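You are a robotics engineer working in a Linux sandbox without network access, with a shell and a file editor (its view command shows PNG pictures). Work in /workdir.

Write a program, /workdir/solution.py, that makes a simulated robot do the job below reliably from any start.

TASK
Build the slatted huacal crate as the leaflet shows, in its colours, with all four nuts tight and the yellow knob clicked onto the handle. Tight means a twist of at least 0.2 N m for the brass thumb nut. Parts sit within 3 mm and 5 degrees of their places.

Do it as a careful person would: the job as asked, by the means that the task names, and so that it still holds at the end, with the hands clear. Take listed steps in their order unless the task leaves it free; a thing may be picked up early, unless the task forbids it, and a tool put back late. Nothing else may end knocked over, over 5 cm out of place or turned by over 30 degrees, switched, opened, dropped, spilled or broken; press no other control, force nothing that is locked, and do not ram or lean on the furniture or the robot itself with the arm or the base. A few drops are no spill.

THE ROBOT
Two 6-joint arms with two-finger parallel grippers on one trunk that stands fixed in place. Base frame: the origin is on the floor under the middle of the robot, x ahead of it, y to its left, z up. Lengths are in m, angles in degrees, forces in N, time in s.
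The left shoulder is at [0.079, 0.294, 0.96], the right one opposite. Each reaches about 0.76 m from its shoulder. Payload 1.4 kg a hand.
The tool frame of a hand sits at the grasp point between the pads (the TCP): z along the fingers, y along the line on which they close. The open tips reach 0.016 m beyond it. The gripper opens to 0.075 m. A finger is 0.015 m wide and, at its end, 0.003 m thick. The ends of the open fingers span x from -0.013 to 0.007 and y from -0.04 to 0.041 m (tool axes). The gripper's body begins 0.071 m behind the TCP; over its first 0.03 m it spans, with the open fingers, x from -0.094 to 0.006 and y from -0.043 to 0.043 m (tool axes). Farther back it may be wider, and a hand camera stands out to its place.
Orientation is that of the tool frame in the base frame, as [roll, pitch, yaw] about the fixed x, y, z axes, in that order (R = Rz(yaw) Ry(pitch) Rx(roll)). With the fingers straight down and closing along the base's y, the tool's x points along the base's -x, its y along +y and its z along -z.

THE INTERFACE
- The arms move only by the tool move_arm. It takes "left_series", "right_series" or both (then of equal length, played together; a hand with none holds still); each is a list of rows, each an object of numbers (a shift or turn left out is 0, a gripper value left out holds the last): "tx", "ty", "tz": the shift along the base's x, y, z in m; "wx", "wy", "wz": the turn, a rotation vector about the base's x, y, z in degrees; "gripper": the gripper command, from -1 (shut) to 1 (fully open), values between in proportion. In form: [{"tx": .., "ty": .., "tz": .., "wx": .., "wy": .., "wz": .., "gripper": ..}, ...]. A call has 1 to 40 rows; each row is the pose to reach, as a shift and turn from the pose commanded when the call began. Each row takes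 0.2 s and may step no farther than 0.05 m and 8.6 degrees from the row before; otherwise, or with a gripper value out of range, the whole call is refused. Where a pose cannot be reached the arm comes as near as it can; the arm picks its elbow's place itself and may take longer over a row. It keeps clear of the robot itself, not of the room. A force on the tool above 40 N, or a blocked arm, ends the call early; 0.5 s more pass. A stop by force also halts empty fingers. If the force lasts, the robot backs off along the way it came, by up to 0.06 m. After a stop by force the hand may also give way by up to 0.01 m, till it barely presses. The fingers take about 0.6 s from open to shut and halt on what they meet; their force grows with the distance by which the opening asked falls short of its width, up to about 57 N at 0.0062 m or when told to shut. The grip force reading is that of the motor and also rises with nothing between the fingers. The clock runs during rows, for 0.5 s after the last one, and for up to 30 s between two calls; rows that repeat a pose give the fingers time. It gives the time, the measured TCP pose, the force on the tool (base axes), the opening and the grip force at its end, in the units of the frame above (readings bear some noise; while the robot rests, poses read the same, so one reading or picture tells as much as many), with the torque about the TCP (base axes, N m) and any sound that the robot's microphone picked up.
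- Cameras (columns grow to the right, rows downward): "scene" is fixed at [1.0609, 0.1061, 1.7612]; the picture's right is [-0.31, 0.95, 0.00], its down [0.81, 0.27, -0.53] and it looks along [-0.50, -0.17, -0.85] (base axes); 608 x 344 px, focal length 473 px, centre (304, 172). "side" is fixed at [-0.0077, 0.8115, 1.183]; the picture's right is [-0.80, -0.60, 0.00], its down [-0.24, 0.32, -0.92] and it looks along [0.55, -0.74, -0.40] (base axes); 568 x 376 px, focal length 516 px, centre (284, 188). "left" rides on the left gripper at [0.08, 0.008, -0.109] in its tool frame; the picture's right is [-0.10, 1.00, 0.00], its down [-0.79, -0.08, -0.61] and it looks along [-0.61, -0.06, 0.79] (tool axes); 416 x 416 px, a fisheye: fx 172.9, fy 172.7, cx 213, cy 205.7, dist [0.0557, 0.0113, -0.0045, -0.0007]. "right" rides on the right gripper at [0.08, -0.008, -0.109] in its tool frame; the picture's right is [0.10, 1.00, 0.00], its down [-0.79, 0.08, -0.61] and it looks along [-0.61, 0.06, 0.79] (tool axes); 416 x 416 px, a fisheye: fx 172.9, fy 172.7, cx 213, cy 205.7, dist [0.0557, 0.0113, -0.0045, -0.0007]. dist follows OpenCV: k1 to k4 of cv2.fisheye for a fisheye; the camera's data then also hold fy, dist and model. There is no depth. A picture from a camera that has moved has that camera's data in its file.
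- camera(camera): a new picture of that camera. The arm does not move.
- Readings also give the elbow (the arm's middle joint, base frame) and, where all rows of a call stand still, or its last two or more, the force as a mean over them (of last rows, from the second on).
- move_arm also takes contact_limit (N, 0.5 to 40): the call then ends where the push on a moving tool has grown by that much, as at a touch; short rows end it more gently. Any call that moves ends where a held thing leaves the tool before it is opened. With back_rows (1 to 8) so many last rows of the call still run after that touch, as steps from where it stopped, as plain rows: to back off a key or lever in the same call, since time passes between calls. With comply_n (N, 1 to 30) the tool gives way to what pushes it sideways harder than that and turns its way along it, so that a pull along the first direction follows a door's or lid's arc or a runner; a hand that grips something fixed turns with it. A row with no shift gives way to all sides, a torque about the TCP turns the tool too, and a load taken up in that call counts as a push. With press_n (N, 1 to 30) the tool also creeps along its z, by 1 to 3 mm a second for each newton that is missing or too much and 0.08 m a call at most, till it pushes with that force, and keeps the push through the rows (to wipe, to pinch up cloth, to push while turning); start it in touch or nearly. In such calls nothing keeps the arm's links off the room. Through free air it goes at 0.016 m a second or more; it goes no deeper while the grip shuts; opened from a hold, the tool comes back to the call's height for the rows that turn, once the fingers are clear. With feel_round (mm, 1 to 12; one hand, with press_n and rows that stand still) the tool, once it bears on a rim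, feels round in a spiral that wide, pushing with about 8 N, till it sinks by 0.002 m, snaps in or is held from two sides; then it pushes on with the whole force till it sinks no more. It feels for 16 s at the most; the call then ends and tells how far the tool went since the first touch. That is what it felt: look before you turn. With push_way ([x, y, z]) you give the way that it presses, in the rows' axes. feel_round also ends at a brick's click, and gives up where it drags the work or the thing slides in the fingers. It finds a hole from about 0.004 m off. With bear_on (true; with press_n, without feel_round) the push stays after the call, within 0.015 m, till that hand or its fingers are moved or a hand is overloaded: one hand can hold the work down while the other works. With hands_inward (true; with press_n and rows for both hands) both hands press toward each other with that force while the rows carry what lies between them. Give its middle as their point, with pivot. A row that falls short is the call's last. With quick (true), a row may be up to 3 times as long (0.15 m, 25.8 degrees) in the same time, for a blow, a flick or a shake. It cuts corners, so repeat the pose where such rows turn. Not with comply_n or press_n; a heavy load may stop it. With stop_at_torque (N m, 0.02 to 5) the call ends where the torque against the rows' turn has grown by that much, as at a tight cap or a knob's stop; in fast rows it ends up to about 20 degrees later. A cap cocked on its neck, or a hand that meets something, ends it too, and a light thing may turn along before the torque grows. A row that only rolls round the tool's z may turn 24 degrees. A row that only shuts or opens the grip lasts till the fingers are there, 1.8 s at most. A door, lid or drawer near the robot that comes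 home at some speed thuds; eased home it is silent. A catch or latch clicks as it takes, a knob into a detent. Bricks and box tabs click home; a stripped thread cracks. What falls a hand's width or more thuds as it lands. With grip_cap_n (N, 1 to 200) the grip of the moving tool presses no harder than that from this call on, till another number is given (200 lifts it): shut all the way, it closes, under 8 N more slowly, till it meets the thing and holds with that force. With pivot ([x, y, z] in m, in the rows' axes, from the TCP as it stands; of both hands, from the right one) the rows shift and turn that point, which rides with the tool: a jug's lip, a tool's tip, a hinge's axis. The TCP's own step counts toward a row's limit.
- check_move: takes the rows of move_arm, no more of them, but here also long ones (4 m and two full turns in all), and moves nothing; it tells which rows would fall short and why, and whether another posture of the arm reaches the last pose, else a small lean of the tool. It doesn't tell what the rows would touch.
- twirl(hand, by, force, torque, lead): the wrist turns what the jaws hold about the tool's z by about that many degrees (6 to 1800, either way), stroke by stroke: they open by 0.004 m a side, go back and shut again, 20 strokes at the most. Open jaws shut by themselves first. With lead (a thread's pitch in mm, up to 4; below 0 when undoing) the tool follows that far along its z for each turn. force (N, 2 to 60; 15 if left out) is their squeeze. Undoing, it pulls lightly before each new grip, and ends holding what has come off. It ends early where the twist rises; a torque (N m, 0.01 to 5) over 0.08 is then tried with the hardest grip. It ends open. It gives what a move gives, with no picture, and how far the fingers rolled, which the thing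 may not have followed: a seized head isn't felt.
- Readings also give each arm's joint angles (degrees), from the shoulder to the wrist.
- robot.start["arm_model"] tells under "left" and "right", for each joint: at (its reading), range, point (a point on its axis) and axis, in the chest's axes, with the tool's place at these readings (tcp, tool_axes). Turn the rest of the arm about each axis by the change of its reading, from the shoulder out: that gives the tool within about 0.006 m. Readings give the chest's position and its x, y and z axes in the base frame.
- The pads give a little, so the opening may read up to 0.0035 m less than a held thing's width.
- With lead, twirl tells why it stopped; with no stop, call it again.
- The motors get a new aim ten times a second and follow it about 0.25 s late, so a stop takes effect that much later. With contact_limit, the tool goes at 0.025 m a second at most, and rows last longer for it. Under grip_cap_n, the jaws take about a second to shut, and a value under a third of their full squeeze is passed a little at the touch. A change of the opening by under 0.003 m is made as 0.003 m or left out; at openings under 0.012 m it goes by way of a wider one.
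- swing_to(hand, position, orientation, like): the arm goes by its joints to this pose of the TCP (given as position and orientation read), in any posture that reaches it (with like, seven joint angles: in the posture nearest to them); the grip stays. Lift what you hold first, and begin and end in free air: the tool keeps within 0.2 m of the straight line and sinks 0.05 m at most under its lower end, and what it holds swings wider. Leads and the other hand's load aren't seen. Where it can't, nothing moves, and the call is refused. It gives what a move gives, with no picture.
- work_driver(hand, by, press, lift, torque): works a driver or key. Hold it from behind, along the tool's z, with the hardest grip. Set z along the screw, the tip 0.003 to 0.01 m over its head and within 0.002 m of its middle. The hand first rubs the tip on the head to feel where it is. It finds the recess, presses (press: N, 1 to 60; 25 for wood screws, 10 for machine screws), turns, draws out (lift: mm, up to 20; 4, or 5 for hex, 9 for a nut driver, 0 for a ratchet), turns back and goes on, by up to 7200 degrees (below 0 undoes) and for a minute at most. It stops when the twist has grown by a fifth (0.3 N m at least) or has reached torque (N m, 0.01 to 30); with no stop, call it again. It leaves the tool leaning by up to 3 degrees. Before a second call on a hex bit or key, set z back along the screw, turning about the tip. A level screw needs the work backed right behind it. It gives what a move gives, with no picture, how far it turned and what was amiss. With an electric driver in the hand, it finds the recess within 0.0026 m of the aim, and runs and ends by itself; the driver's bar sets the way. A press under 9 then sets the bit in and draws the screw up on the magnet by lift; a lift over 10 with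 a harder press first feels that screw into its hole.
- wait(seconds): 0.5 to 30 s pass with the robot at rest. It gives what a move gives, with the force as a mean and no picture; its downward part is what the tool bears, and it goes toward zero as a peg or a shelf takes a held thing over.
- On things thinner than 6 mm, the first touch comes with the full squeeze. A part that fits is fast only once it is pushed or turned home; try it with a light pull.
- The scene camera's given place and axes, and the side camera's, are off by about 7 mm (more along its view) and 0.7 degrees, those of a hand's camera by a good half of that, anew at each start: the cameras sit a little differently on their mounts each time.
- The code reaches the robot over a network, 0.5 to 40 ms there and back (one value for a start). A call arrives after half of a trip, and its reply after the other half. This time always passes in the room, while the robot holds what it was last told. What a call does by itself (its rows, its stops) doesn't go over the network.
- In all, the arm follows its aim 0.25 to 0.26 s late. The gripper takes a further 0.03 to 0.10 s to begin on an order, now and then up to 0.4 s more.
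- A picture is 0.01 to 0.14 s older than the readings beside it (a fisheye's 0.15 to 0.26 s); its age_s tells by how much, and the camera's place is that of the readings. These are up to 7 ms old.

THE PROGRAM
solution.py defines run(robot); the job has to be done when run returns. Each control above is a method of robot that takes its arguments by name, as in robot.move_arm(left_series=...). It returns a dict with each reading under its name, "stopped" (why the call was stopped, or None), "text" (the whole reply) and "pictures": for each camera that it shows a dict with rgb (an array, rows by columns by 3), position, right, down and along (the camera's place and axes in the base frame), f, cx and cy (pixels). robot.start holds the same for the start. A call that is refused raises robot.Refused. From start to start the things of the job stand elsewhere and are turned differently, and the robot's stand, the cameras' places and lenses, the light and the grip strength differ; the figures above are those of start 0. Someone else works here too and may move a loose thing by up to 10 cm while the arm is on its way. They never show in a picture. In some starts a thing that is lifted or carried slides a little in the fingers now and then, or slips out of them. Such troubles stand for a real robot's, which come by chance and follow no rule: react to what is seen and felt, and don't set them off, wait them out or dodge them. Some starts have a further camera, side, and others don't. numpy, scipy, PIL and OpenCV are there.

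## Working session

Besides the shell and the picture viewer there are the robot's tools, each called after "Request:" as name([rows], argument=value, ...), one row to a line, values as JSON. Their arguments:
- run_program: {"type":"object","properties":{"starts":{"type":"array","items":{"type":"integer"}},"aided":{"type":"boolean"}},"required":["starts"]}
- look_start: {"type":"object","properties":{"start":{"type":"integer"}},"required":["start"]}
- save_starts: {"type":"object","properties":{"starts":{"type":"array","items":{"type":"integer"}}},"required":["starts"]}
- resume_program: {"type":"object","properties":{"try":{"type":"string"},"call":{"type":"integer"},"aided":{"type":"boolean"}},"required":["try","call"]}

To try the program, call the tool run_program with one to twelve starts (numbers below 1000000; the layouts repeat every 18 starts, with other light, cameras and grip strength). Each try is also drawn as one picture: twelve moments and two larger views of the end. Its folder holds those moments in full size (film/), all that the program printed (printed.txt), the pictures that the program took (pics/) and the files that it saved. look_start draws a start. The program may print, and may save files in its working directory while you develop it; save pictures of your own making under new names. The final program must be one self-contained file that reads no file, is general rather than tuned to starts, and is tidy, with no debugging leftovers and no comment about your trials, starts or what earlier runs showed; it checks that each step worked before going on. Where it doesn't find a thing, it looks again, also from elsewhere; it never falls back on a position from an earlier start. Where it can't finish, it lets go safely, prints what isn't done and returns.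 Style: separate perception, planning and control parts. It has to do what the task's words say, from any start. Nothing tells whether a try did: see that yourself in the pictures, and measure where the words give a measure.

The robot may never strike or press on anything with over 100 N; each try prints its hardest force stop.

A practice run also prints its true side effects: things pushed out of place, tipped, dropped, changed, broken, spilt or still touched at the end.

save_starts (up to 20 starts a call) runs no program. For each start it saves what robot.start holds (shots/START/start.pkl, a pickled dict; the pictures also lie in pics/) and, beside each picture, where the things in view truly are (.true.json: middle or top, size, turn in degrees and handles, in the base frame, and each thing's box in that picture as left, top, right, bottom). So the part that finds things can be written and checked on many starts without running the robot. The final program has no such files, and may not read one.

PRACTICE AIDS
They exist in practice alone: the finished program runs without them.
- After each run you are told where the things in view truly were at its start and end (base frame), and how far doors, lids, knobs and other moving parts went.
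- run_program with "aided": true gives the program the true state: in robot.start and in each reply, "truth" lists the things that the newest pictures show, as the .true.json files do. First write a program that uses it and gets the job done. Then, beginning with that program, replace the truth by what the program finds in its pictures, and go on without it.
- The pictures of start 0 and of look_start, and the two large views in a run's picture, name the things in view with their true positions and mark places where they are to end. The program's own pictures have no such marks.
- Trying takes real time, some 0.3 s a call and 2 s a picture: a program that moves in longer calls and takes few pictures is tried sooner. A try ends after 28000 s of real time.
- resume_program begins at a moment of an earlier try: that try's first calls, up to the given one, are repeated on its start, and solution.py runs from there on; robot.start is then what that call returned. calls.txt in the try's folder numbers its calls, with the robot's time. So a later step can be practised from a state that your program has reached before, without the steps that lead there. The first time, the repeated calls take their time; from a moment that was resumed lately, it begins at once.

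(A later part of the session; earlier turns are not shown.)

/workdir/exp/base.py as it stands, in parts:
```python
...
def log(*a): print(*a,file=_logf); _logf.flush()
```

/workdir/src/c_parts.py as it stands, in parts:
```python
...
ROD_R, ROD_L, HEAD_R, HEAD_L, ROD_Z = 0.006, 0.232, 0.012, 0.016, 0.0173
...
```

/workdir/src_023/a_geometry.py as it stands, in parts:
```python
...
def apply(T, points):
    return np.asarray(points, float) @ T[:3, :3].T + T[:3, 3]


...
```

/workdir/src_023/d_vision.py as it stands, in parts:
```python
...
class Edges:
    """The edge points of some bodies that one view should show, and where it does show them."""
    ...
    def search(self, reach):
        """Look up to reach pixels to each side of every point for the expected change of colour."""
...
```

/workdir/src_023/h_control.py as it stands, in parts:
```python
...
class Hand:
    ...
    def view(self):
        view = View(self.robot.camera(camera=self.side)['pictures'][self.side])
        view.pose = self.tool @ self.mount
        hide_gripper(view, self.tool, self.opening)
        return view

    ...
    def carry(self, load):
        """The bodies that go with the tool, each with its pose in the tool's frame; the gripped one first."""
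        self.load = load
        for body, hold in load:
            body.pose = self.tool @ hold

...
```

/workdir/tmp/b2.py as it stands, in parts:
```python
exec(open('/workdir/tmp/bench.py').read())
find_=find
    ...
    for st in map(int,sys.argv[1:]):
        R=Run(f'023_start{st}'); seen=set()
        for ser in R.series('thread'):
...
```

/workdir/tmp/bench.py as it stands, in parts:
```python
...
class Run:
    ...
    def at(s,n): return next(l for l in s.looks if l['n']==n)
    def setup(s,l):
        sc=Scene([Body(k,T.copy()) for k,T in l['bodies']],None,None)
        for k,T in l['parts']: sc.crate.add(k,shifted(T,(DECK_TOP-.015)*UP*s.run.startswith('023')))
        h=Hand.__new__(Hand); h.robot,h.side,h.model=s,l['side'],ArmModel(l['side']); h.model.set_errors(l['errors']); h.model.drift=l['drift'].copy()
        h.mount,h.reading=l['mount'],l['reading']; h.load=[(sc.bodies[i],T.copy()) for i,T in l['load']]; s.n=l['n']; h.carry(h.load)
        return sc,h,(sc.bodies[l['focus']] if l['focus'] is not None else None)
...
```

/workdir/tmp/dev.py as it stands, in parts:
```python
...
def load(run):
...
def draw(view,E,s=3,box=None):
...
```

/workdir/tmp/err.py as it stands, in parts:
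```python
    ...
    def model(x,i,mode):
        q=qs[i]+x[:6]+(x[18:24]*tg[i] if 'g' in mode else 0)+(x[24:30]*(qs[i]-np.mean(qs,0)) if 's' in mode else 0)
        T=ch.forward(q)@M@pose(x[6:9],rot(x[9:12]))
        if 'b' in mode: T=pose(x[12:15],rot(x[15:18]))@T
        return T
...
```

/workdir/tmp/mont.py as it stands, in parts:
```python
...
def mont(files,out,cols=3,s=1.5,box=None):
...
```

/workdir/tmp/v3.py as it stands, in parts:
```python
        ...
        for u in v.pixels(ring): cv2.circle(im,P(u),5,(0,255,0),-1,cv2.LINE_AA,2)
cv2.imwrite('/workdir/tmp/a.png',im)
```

```bash
cd /workdir; cat > tmp/cl.py <<'E'
import pickle,sys,numpy as np
np.set_printoptions(suppress=True,linewidth=200)
run,a,b=sys.argv[1],int(sys.argv[2]),int(sys.argv[3]); f=open(f'/workdir/runs/{run}/log.pkl','rb')
while True:
    try: n,name,kw,r=pickle.load(f)
    except EOFError: break
    if n>b: break
    if n<a or name=='camera': continue
    for s in ('left','right'):
        if s+'_series' in kw:
            rows=kw[s+'_series']; l=rows[-1]
            print(n,s[0],len(rows),'cmd',*['%.0f'%(l.get(k,0)*1e3) for k in('tx','ty','tz')],'/',*['%.0f'%l.get(k,0) for k in('wx','wy','wz')],'g%.2f'%l['gripper'] if 'gripper' in l else '','pos',*['%.1f'%(x*1e3) for x in r[s+'_position']],'yaw %.1f'%r[s+'_orientation'][2],'F',*['%.0f'%x for x in r[s+'_force']],'T',*r[s+'_torque'],'w %.1f'%(r[s+'_grip_width']*1e3),(r['stopped'] or '')[:70])
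E
python tmp/cl.py 023_start5 1293 1322
```

```text
1293 l 2 cmd 0 0 1 / 0 0 0  pos 298.8 117.0 875.3 yaw 167.8 F 0 -0 -1 T 0.0 -0.01 0.01 w 37.9 
1294 l 1 cmd 0 0 0 / 0 0 0 g-1.00 pos 298.7 117.1 875.5 yaw 167.7 F 0 1 -0 T 0.0 -0.03 0.0 w 25.9 
1295 l 2 cmd 0 0 0 / 0 0 0  pos 298.7 117.1 875.5 yaw 167.7 F -1 -0 0 T -0.09 0.0 -0.04 w 25.9 
1296 l 20 cmd 1 1 -0 / 1 -1 -27  pos 299.8 117.6 875.7 yaw 141.7 F -0 -0 1 T -0.15 0.12 0.07 w 25.2 
1297 l 16 cmd 1 1 -0 / 1 -1 -21  pos 301.5 116.4 876.2 yaw 125.7 F -1 0 1 T 0.04 -0.04 0.0 w 24.0 stopped in row 14 (left hand): the torque grew by the amount asked; th
1298 l 1 cmd 0 0 0 / 0 0 0 g-0.07 pos 301.4 116.4 876.2 yaw 125.7 F -0 -1 -0 T 0.02 0.0 -0.01 w 34.8 
1299 l 3 cmd -3 4 30 / 0 -0 0  pos 297.6 121.2 902.6 yaw 125.8 F -1 -0 -1 T 0.01 -0.04 0.0 w 34.8 
1300 l 5 cmd -3 0 2 / -0 1 17 g-0.01 pos 295.1 121.1 906.9 yaw 142.6 F 0 0 0 T 0.0 0.01 -0.04 w 37.9 
1302 l 2 cmd 2 -1 -10 / 0 -0 0  pos 297.1 120.4 900.1 yaw 142.9 F -1 -0 -0 T 0.0 0.0 0.0 w 37.9 
1303 l 2 cmd -0 -0 -3 / 0 0 -0  pos 297.0 119.7 896.9 yaw 142.8 F 1 1 1 T 0.01 0.02 -0.04 w 37.9 
1305 l 2 cmd 0 -0 -2 / 0 0 -0  pos 297.2 119.5 894.9 yaw 142.8 F -1 0 0 T -0.01 -0.02 -0.02 w 37.9 
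1306 l 4 cmd 2 -2 -16 / 0 -0 -0  pos 299.3 117.9 879.3 yaw 142.8 F 1 -0 -0 T -0.01 0.0 -0.01 w 37.9 
1307 l 2 cmd 0 -0 -3 / 0 -0 -0  pos 299.2 118.2 875.2 yaw 142.8 F -0 -1 1 T 0.0 0.02 0.06 w 37.9 
1308 l 2 cmd 0 -0 1 / -0 -0 -0  pos 298.5 117.0 875.5 yaw 142.5 F -0 1 -0 T 0.0 -0.03 -0.02 w 37.9 
1309 l 1 cmd 0 0 0 / 0 0 0 g-1.00 pos 298.8 117.4 875.5 yaw 142.5 F 0 0 0 T -0.04 0.04 0.06 w 25.7 
1310 l 2 cmd 0 0 0 / 0 0 0  pos 298.8 117.4 875.5 yaw 142.5 F 1 1 -0 T -0.07 0.09 -0.02 w 25.7 
1311 l 3 cmd 0 0 -0 / 0 -0 0  pos 298.8 117.4 875.5 yaw 142.5 F 0 0 -0 T -0.13 0.12 -0.02 w 25.7 
1312 l 3 cmd 0 0 0 / 0 -0 -2  pos 298.9 117.4 875.5 yaw 141.5 F 1 0 1 T -0.15 0.12 0.07 w 25.7 
1313 l 3 cmd 0 0 -0 / 0 -0 -2  pos 299.3 117.7 875.4 yaw 139.5 F -0 0 1 T -0.1 0.15 0.07 w 25.4 
1314 l 3 cmd 0 0 -0 / 0 -0 -2  pos 299.3 117.3 875.4 yaw 137.0 F 1 0 2 T -0.25 0.22 -0.05 w 25.2 
1315 l 3 cmd 0 0 -0 / 0 -0 -2  pos 300.2 117.8 875.2 yaw 134.9 F -0 1 -0 T -0.25 0.13 0.01 w 25.2 
1316 l 3 cmd 0 0 -0 / 0 -0 -2  pos 300.3 116.8 875.6 yaw 132.4 F -0 -0 1 T -0.18 0.13 -0.09 w 24.7 
1317 l 3 cmd 0 0 -0 / 0 -0 -2  pos 300.8 117.2 875.3 yaw 129.9 F -1 1 -1 T -0.15 0.13 -0.08 w 24.5 
1318 l 3 cmd 0 0 -0 / 0 -0 -2  pos 300.8 116.8 875.3 yaw 128.4 F 0 0 -0 T -0.11 0.15 -0.04 w 24.2 
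1319 l 1 cmd 0 0 0 / 0 0 0 g-0.06 pos 301.1 117.0 875.3 yaw 128.1 F 0 0 0 T -0.02 -0.03 0.03 w 35.3 
1320 l 1 cmd 0 0 0 / 0 0 0 g-1.00 pos 301.0 116.9 875.3 yaw 128.2 F 0 0 -0 T -0.06 0.15 -0.04 w 24.2 
1321 l 2 cmd 0 0 0 / 0 0 0  pos 301.0 116.9 875.3 yaw 128.2 F 0 -1 0 T 0.01 0.12 -0.06 w 24.2 
1322 l 3 cmd 2 -1 -0 / -0 -1 0  pos 300.6 116.2 875.2 yaw 128.1 F -0 -0 2 T -0.05 0.19 -0.06 w 24.2 
```

```bash
cd /workdir; echo "== 2"; sed -n '901,926p' runs/023_start2/dev.txt | sed 's/  */ /g' | cut -c1-140; echo "== 3"; sed -n '937,981p' runs/023_start3/dev.txt | sed 's/  */ /g' | cut -c1-140
```

```text
== 2
rod right t 2470.8
 look 1625 [ 0.1 0.5 -0.8] 0.28 *flo374/990
 look 1628 [-0.1 -1.1 0.4] 0.26 *flo335/927
hold left 0.0331
 look 1635 [-0.5 -0.4 -0.8] 0.3 *flo72/132
 load 7/13 14/28 [ 2.8 -0.1 23.7] [ 0. -11.1 0. ]
 over [52.4 0. 29.6]
 look 1638 [0. 0.3 0. ] 0.09 *flo12/42
 load 8/30 8/30 [-0.1 0.2 -1.6] [-0. -0.6 -0.1]
 over [0.4 0.7 2.5]
 peck [0. 0.] [-2.5 -1.4 -6.8] [-2. -0.8 0.1]
 look 1643 [-0. 0.1 -0. ] 0.02 *flo20/45
 load 8/30 8/30 [-0.1 0.1 -1.5] [-0. -0.6 -0.1]
 seen [-2.4 -1.9 -6.9]
 look 1645 [0. 0. 0.] 0.0 *flo0/18
 load 8/29 8/29 [-0.1 0.2 -1.8] [-0. -0.7 -0.1]
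 at [-36.5 -2.5 196. ] [ 0.7 -9.8 1. ]
 look 1647 [ 0. -1.2 0.3] 0.31 *flo2/17
 load 20/32 20/32 [-0.1 0.2 -2.2] [-0. -0.8 -0.1]
 at [-70. -11.3 190.3] [ -0.7 -18.6 3. ]
 look 1649 [0. 0. 0.] 0.0 *flo0/18
 load 20/26 20/26 [ 0. -0.6 -0.7] [-0. -0.1 0.1]
 at [-87.2 -17.9 172.9] [ -1.6 -23.5 3.4]
 over [-87.2 -17.9 140.9]
SETBACK 1651 the right arm was stopped: stopped in row 7 (right hand): the arm was blocked; the commanded pose is now the measured one
== step 36 call 1654 cpu 106 t 2525.7
== 3
rod right t 2384.2
 look 1535 [ 0.1 1. -0.8] 0.65 *flo517/984
 look 1538 [ 0. -0.9 0.3] 0.29 *flo449/907
hold left 0.0331
 look 1547 [-1.4 0.3 -2.8] 0.14 *flo91/127
 load 11/13 11/13 [-0. 0. 0.1] [-0. 0.1 -0. ]
 over [ 2.2 -4.2 23.7]
 look 1550 [ 0.5 0.3 -0.1] 0.06 *flo122/186
 load 10/14 10/14 [-0. -0. -0.] [0. 0. 0.]
 over [-1.8 2. 5.8]
 look 1553 [0.1 0.2 0.3] 0.12 *flo124/179
 load 15/16 15/16 [ 0. 0.1 -0.2] [-0. 0. -0.1]
 over [-0.9 -0.3 -1.1]
 look 1556 [-0.3 -0. -0.1] 0.07 *flo129/192
 load 12/15 12/15 [-0. 0. -0.] [-0. 0.1 -0. ]
 over [1. 0.3 0.3]
 look 1559 [-0.2 0.1 0. ] 0.09 *flo127/186
 load 15/15 15/15 [-0. 0. -0.1] [-0. 0. -0.]
 over [ 0.3 -0.5 0.6]
 peck [0. 0.] [ -0.7 0.2 -12.2] [ 1.7 -1.2 -0.2]
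 look 1563 [ 0.3 0.4 -0. ] 0.14 *flo139/212
 load 13/16 13/16 [ 0. -0.1 -0. ] [0. 0. 0.1]
 seen [ -0.7 0.2 -13.4]
 look 1565 [-0. -0.6 0.2] 0.2 *flo206/323
 load 12/16 12/16 [-0. -0. -0.1] [0. 0. 0.]
 at [ -0.2 -0.6 148.5] [ 0.7 -0.6 0.1]
 look 1567 [0. 0.2 0.1] 0.15 *flo258/479
 load 10/15 10/15 [-0. 0. -0.1] [ 0. -0. -0.]
 at [-0.7 2.2 87.4] [-0.7 -0.9 0.1]
 look 1569 [ 0. -1.1 0.5] 0.23 *flo261/571
 load 11/15 11/15 [-0. -0.1 -0.1] [0. 0. 0.1]
 at [-0.3 1. 36.5] [-1.3 -0.7 -0.1]
 over [-0.3 1. 4.5]
 look 1572 [ 0. -0.1 0. ] 0.04 *flo285/590
 load 13/16 13/16 [-0. 0.1 -0.2] [ 0. -0. -0.1]
 over [-0.3 0.6 -0.2]
 peck [0. 0.] [ -2.1 0. -10.2] [-1. -0.6 -0.2]
 look 1576 [ 0. -0.1 0. ] 0.03 *flo304/642
 load 9/18 14/24 [ 2.5 -0.1 22.3] [ 0. -12.1 -0.1]
 seen [44.3 0.2 -6.9]
 look 1578 [ 0. -0.2 -0. ] 0.2 *flo284/610
 load 9/23 24/39 [ 2. 0.1 10.4] [-0. -6.5 -0.1]
 home [17.4 -0.7 5.9] [-0.8 -4. -0.7]
SETBACK 1578 the rod sticks in the eyes
== step 38 call 1582 cpu 98 t 2453.1
```

```bash
cd /workdir; echo "== 7"; sed -n '855,905p' runs/023_start7/dev.txt | sed 's/  */ /g' | cut -c1-120; echo "== 12"; sed -n '789,842p' runs/023_start12/dev.txt | sed 's/  */ /g' | cut -c1-120
```

```text
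== 7
rod right t 2327.9
 look 1514 [ 0.1 -0. -0.1] 0.35 *flo448/991
 look 1517 [ 0.1 0.5 -0.1] 0.09 *flo401/911
hold left 0.033
 look 1525 [-1.7 -0.3 -0.3] 0.47 *flo93/132
 load 11/12 11/12 [0. 0. 0.2] [-0. 0.1 -0. ]
 over [ 6.5 -1.9 21.9]
 look 1528 [-0.2 0.2 -0.7] 0.13 *flo90/128
 load 8/12 14/27 [ 2.2 -0.1 23.2] [ 0. -11.1 0. ]
 over [46.5 -2.5 8. ]
 look 1531 [ 0.7 0.5 -0.3] 0.13 *flo18/48
 load 4/19 11/22 [-8.9 -0.1 0.4] [0. 2.1 0.1]
 over [-2.1 1.7 12.4]
 look 1534 [ 0.3 0.2 -0.9] 0.19 *flo17/48
 load 12/23 12/23 [-0. 0. -0.1] [0. 0. 0.]
 over [ 0.7 -2.7 -0.9]
 look 1537 [0.2 0.3 0. ] 0.08 *flo15/54
 load 11/24 11/24 [-0. -0. -0.1] [0. 0. 0.]
 over [ 1.7 -0.5 -0.5]
 look 1540 [ 0.1 -0.5 -0.1] 0.08 *flo20/53
 load 13/21 13/21 [-0. 0. -0.1] [-0. 0. -0.]
 peck [0. 0.] [-8.8 -1.4 -0.1] [-0.5 -3.8 0.5]
 look 1545 [-0.2 -0.2 -0. ] 0.09 *flo10/38
 load 9/23 9/23 [ 0. -0. -0.] [-0. -0.1 0. ]
 seen [-9.4 -1.9 1.4]
 peck [1.7 0. ] [-8.6 -0.9 2. ] [-0.7 -4.7 1.2]
 look 1550 [ 0.3 0.1 -0.2] 0.06 *flo11/43
 load 10/22 10/22 [ 0. 0. -0.1] [-0. -0.1 0. ]
 seen [-8.1 -1.5 1. ]
 peck [-1.7 0. ] [-11. 0.8 -1.3] [-0.5 -4. -0.1]
 look 1555 [-0. -0. 0.1] 0.03 *flo12/43
 load 7/23 7/23 [0. 0. 0.] [0. 0. 0.1]
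 seen [-11.2 1.3 -0.5]
 peck [-0.8 1.5] [-10.7 2.9 -0.2] [ 0.2 -6.2 0.5]
 look 1560 [ 0. -0.1 -0.2] 0.08 *flo12/49
 load 8/23 13/33 [ 1.5 0.1 10.9] [-0. -6. 0.]
 seen [-11. 3.1 0.5]
 peck [ 0.8 -1.5] [-10.5 -0.2 0.6] [-0.3 -4.1 0.1]
 look 1565 [ 0.1 -0. 0.1] 0.03 *flo10/44
 load 9/23 17/35 [ 2.9 0.1 11.2] [-0. -6.8 -0. ]
 seen [14.4 -0.3 -0.8]
 peck [-0.8 -1.5] [-6.1 -1.8 -1.9] [-0.5 -3.3 0.3]
 look 1570 [0. 0.4 0.2] 0.07 *flo1/17
 load 6/31 6/31 [ 0. -0.1 0. ] [0. 0. 0.1]
 seen [-5.7 -1.5 -2.1]
 peck [0.8 1.5] [-6.7 2.2 -1.8] [-0.7 -3.4 1. ]
 look 1575 [-0.3 -0.9 1.8] 0.52 *flo3/21
 load 8/34 8/34 [ 0. -0. 0.] [0. 0. 0.]
 seen [-11. -1.2 9.2]
 peck [3.4 0. ] [-16.3 0.3 8.5] [-1.8 -7.9 -0.2]
 look 1580 [ 0.1 -0.3 -1.2] 0.11 *flo1/21
== 12
rod right t 2180.8
 look 1441 [ 0.2 0.4 -0.5] 0.32 *flo445/994
 look 1444 [-0.1 -0.4 0.2] 0.03 *flo399/927
hold left 0.033
 look 1453 [-0.1 0. -0.7] 0.04 *flo75/144
 load 12/14 12/14 [-0. 0. 0.5] [ 0. 0.2 -0. ]
 over [ 3.5 -3.6 21.5]
 look 1456 [-0.1 -0. -0.2] 0.08 *flo94/155
 load 10/14 10/14 [ 0. -0. -0.1] [0. 0. 0.]
 over [1. 0.2 5.1]
 look 1459 [-0.7 0.4 -0.7] 0.17 *flo98/161
 load 9/14 16/32 [ 2.8 -0.1 23.4] [ 0. -11.3 0. ]
 over [45.7 -0.4 1.4]
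 look 1462 [-0. 0.2 -0.1] 0.07 *flo23/53
 load 8/32 8/32 [-0.1 0.1 -1.5] [-0. -0.6 -0.1]
 over [0.4 1.2 3.5]
 look 1465 [-0.1 -0.1 0.3] 0.15 *flo24/55
 load 10/31 10/31 [-0.1 0.1 -1.5] [-0. -0.6 -0.1]
 over [ 0.8 -0.4 -1.2]
 look 1467 [0. 0. 0.2] 0.07 *flo24/53
 load 10/32 10/32 [-0.1 0.1 -1.6] [ 0. -0.6 -0.1]
 peck [0. 0.] [-3.6 -1.3 -5.8] [ 2.2 -2.6 1.1]
 look 1472 [ 0.2 -0.2 -0.2] 0.07 *flo25/51
 load 9/32 9/32 [-0.1 0.1 -1.5] [ 0. -0.6 -0.1]
 seen [-3.9 -0.8 -3.7]
 peck [1.7 0. ] [-4.2 -2. -3.7] [ 0. -3.1 0.8]
 look 1477 [ 0. -0. 0.] 0.05 *flo24/48
 load 8/33 13/46 [ 2.2 0.1 21.7] [ -0. -14. -0.1]
 seen [-4.3 -2.4 -3.7]
 peck [-1.7 0. ] [-6.5 -1.1 -4.5] [ 0.5 -2.8 0.6]
 look 1482 [ 0. 0. -0.1] 0.01 *flo27/51
 load 8/29 8/29 [-0.1 0.2 -1.6] [-0. -0.6 -0.1]
 seen [-6.3 -0.9 -3.8]
 peck [-0.8 1.5] [-6.7 0.4 -3.5] [ 1.4 -3.1 0. ]
 look 1487 [-0. -0.1 0.1] 0.06 *flo26/50
 load 8/30 8/30 [-0.1 0.2 -1.5] [-0. -0.6 -0.1]
 seen [-6.9 -0. -4. ]
 peck [ 0.8 -1.5] [-5.6 -4.2 -3.4] [ 0.2 -2.8 -0.1]
 look 1491 [-0.1 0.2 -0.3] 0.06 *flo19/42
 load 9/32 9/32 [-0.1 0.1 -1.6] [ 0. -0.6 -0.1]
 seen [-5. -4. -2.6]
 peck [-0.8 -1.5] [-6.4 -2.9 -8.4] [-0.1 -0.9 -0.2]
 look 1495 [ 0.2 0.1 -1. ] 0.21 *flo20/46
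 load 8/33 8/33 [-0.1 0.2 -1.6] [-0. -0.6 -0.1]
 seen [-6.7 -3.4 -8.5]
 look 1497 [-0. 0.5 -0. ] 0.14 *flo2/28
 load 12/32 12/32 [-0.1 0.1 -2. ] [-0. -0.7 -0.1]
 at [-40.1 -4.3 197.6] [ 1.5 -11.4 1.4]
 look 1499 [-0. -1.8 0.4] 0.42 *flo5/21
 load 23/34 23/34 [-0.1 0.3 -2.5] [-0. -0.9 -0.1]
 at [-71.3 -14.3 189.3] [ 0.5 -18.2 1.8]
SETBACK 1500 the right arm was stopped: stopped in row 17 (right hand): the held thing left the tool; the commanded pose
 lost rod
== step 38 call 1504 cpu 93 t 2270.4
```

```bash
cd /workdir; cat > tmp/v4.py <<'E'
exec(open('/workdir/tmp/bench.py').read())
s=float(sys.argv[1]); box=np.array([int(x) for x in sys.argv[2].split(',')]); ims=[]
for a in sys.argv[4:]:
    st,n=a.split('@'); R=Run(st if '_' in st else f'023_start{st}'); l=R.at(int(n)); sc,h,focus=R.setup(l); v=h.view()
    load_=[b for b,_ in h.load]; v.pose=l['after'][0]@h.mount; sc.crate.pose=l['after'][1]; h.model.drift=l['after'][0]@inv(h.tool)@h.model.drift; h.carry(h.load)
    E=Edges(v,[sc.crate]+load_); E.search(1.5); im=draw(v,E,s,box); cv2.putText(im,a,(3,14),0,.5,(0,255,255),1); ims.append(im)
    print(a,[(t['name'],t['centre'],t['yaw'],t['tilt']) for t in R.truth[int(n)] or [] if t['name'].split()[0] in('wooden','huacal')], load_ and (apply(load_[0].pose,(0,0,ROD_Z)),sc.crate.position))
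mont(ims,'/workdir/tmp/a.png',int(sys.argv[3]),1)
E
python tmp/v4.py 4 130,120,300,290 2 2@1635 3@1576 7@1528 12@1459
```

```text
2@1635 [('huacal floor', [0.364, 0.019, 0.803], -89.0, 0), ('wooden handle rod', [0.373, -0.235, 0.894], -177.0, 90)] (array([ 0.372, -0.228,  0.894]), array([0.356, 0.021, 0.74 ]))
3@1576 [('huacal floor', [0.362, 0.018, 0.803], -99.0, 0), ('wooden handle rod', [0.358, -0.003, 0.889], 170.0, 90)] (array([0.361, 0.006, 0.888]), array([0.364, 0.024, 0.74 ]))
7@1528 [('huacal floor', [0.356, 0.022, 0.803], -92.0, 0), ('wooden handle rod', [0.348, -0.208, 0.892], -180.0, 90)] (array([ 0.359, -0.202,  0.89 ]), array([0.364, 0.026, 0.74 ]))
12@1459 [('huacal floor', [0.362, 0.026, 0.803], -88.0, 0), ('wooden handle rod', [0.371, -0.197, 0.888], -179.0, 90)] (array([ 0.371, -0.197,  0.889]), array([0.363, 0.026, 0.74 ]))
```

View /workdir/tmp/a.png

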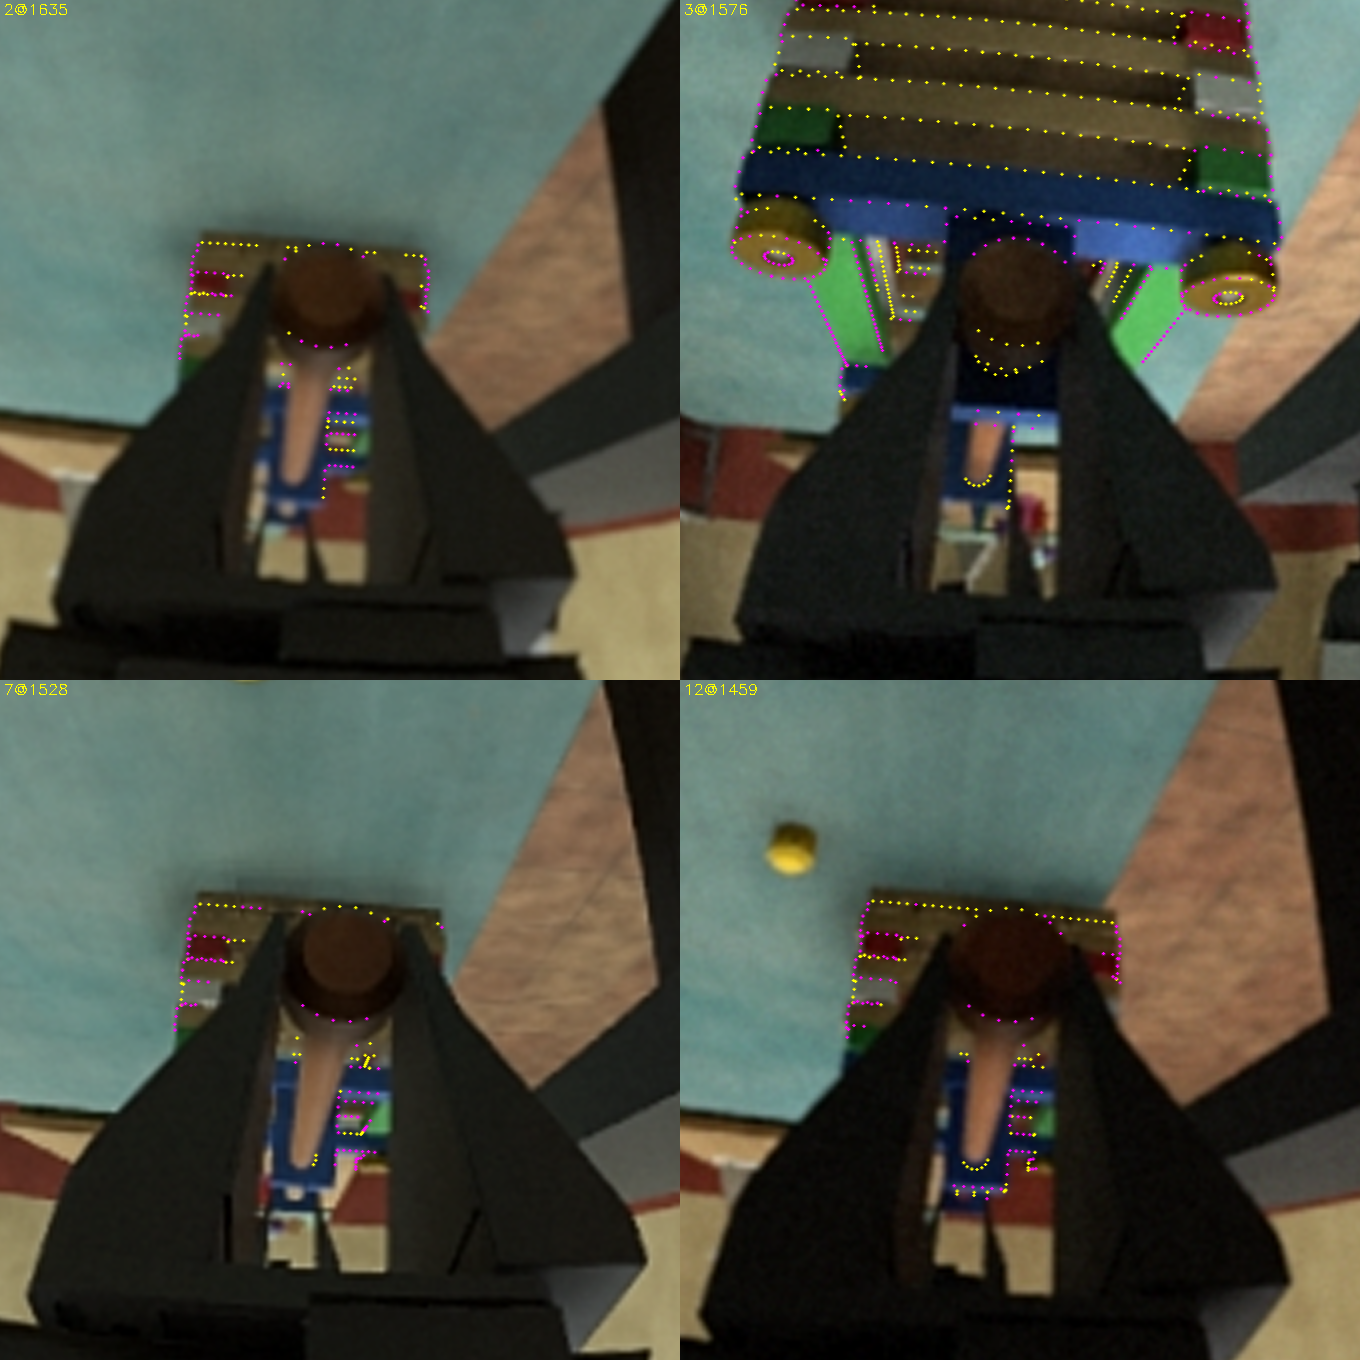

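```bash
cd /workdir; for s in 2 3 5 7 10 12 13 16 17; do awk -v s=$s '/^(thread|nut|rod|knob|put)/{k=$1" "$3} /look [0-9]/{n=$2} /load [0-9]/{ if($2!=$3 && k!~/^rod/) print s"@"n,k,$0}' runs/023_start$s/dev.txt | sed 's/  */ /g'; done | cut -c1-110 | head -70
```

```text
2@894 nut [-0.095 load 9/14 14/14 [-2.2 0. 1.4] [-0. -2.8 0. ]
2@1037 nut [-0.095 load 5/12 9/12 [-0.7 -0. 1.3] [-0. -1.8 0. ]
2@1178 nut [ load 6/9 12/12 [ 1.4 -0.1 -1. ] [ 0. -5.1 0. ]
2@1318 nut [0.095 load 0/9 6/10 [-0.8 -0. -1.9] [ 0. -0.4 -0. ]
3@836 thread green load 33/70 46/68 [-1.6 0.3 4.2] [-0. 0.8 -0.2]
3@839 thread green load 34/69 54/69 [ 2. 0. -3.] [ 0. -1.1 0.2]
3@870 thread blue load 38/173 150/175 [ 0.5 -0. -10.2] [-0.2 -0.4 0. ]
3@946 nut [ load 8/14 13/13 [-3. 0. 1.] [ 0. -2.9 -0. ]
3@1071 nut [0.095 load 7/13 13/13 [-2.3 0. 1.5] [-0. -3.1 0. ]
3@1319 nut [-0.095 load 8/14 14/14 [-2.7 -0.1 1.2] [ 0. -3.5 0. ]
5@90 put nut load 7/14 12/13 [-2. 0.1 2.5] [-0. -1.6 -0. ]
5@798 nut [ load 8/14 13/14 [ 0.4 -0.1 0.2] [ 0. -6.6 0. ]
5@988 nut [-0.095 load 5/8 9/10 [ 2.5 0. -1.7] [ -0. -10.4 -0. ]
5@1142 nut [-0.095 load 8/14 14/14 [-3.1 -0. 0.8] [-0. -4.1 0. ]
5@1620 knob t load 0/13 13/19 [-7.1 -0. 0.9] [ 0. 11.8 -0. ]
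5@1733 knob t load 6/11 12/17 [-0.5 -0.1 0.5] [ 0. 11.3 -0. ]
7@883 nut [0.095 load 8/14 13/13 [-1.2 0.1 1.6] [-0. -2.3 0. ]
7@1146 nut [ load 9/14 14/14 [-2.1 0. 1.3] [-0. -2.5 0. ]
10@661 nut [ load 9/14 14/14 [-2.7 -0.1 1.3] [ 0. -3. -0.]
12@111 put nut load 3/8 8/11 [ 0.5 -0. -0.8] [-0. -6.8 -0. ]
12@819 nut [0.095 load 7/14 12/14 [-1.7 -0. 1.6] [-0. -2.3 0. ]
12@1201 nut [-0.095 load 5/8 9/11 [-1.3 -0.1 -0.5] [ 0. -8.8 0. ]
17@44 put rest load 31/70 45/67 [-0.3 0.5 1.9] [-0. -0.3 -0.4]
```

```bash
cd /workdir; sed -n '735,835p' runs/023_start5/dev.txt | sed 's/  */ /g' | cut -c1-120 | tail -62; grep -n "SPIGOT =\|KNOB_SEAT =\|ROD_SEATS =" -A1 src/g_plan.py
```

```text
 look 1489 [-1.4 -1.2 0.2] 0.16 flo131/379 *kno28/35
 look 1492 [-0.9 -0.3 0.2] 0.1 flo136/288 *kno9/36
 at [ 0.2 -0.2 -0.4]
 width 0.0228 0.0236
put left knob [0.4 0.3 0.74] -15.0
 look 1502 [ 0.1 -2.1 1.1] 0.22 flo330/564
 load 11/16 11/16 [ 0.9 -0. 0. ] [0. 0. 0.]
 look 1508 [-0.1 -0.5 0.2] 0.08 flo287/546 *kno34/34
== step 34 call 1508 cpu 96 t 2277.5
pick left knob [0.402 0.301 0.74 ] grasp 0.0 30.0 True t 2277.5
 look 1510 [-0.2 0.4 -3. ] 0.35 flo49/215 *kno24/24
 look 1512 [-0. 0.3 -1.5] 0.06 flo36/153 *kno21/24
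 at [ 0. -0.1 -0.6]
 width 0.0228 0.0236
knob left t 2294.0
 look 1525 [ 0.1 0.2 -0.7] 0.5 *flo419/922
 look 1528 [-0.1 0.1 0. ] 0.1 *flo328/817
 head 0.0324
SETBACK 1534 the rod's head is not where it should be
== step 35 call 1537 cpu 99 t 2316.4
knob left t 2314.2
 look 1541 [ 0.1 -0.1 -0.1] 0.54 *flo412/903
 look 1544 [-0.1 0.1 -0. ] 0.14 *flo347/818
 head 0.0324
SETBACK 1549 the rod's head is not where it should be
== step 36 call 1552 cpu 100 t 2336.0
put left knob [0.36 0.2 0.74] 90.0
 look 1556 [-0.2 -0. -0.5] 0.71 flo98/595
 load 6/11 6/11 [-0.2 -0. 0. ] [ 0. 0. -0.]
 look 1562 [-0.1 0.1 -1.2] 0.47 flo111/592 *kno24/24
== step 37 call 1562 cpu 102 t 2354.2
pick left knob [0.36 0.2 0.74] grasp 0.0 30.0 True t 2354.2
 look 1564 [-0.3 0.1 -1.6] 0.69 flo126/606 *kno21/24
 look 1567 [-0.3 0.8 -5.1] 1.06 flo115/453 *kno13/24
 at [ 2.5 -0.5 -6.1]
 width 0.0228 0.0236
knob left t 2368.1
 look 1579 [ 0.3 -0.2 0.4] 0.34 *flo406/919
 look 1582 [-0.1 0. -0.1] 0.15 *flo327/816
 head 0.0324
SETBACK 1586 the rod's head is not where it should be
== step 38 call 1589 cpu 105 t 2389.2
knob left t 2387.0
 look 1593 [ 0.1 -0.5 0.1] 0.39 *flo413/924
 look 1596 [-0. 0.7 -0. ] 0.07 *flo324/816
 head 0.0324
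SETBACK 1600 the rod's head is not where it should be
== step 39 call 1603 cpu 106 t 2407.8
knob left t 2405.6
 look 1607 [ 0.1 -0.2 0.1] 0.4 *flo427/911
 look 1610 [-0.1 1. -0.1] 0.16 *flo338/830
 head 0.0228
 look 1620 [-0.3 -2.2 -1. ] 0.24 *flo331/641
 load 0/13 13/19 [-7.1 -0. 0.9] [ 0. 11.8 -0. ]
 over [-10.6 -2.4 25.9]
 look 1622 [ 0.1 -0. 0. ] 0.23 *flo323/683
 load 7/13 7/13 [-0.2 -0. -0. ] [ 0. -0. 0.]
 over [-0.9 1.5 3.6]
 look 1625 [-0.1 -0. -0. ] 0.07 *flo293/685
 load 7/14 7/14 [-0.1 -0. -0. ] [-0. -0. -0.]
 over [-0.2 -0. 0. ]
 peck [0. 0.] [ 0.2 -0.2 -12.2] [-1.4 -0.1 -0.3]
211:ROD_SEATS = [turn @ pose((ROD_L / 2 - HEAD_L - LUG_FACE, 0, EYE_HEIGHT - ROD_Z)) for turn in (np.eye(4), HALF_TURN)]
212:KNOB_SEAT = inv(ROD_SEATS[0]) @ pose((LUG_FACE, 0, EYE_HEIGHT), [(0, 0, 1), (0, -1, 0), (1, 0, 0)])
213:SPIGOT = ROD_L - HEAD_L - 2 * LUG_FACE
214-LUG_GRIPS = [place @ turn @ Grasps.at(0, LUG_TOP - 0.02, 90, lean)
```

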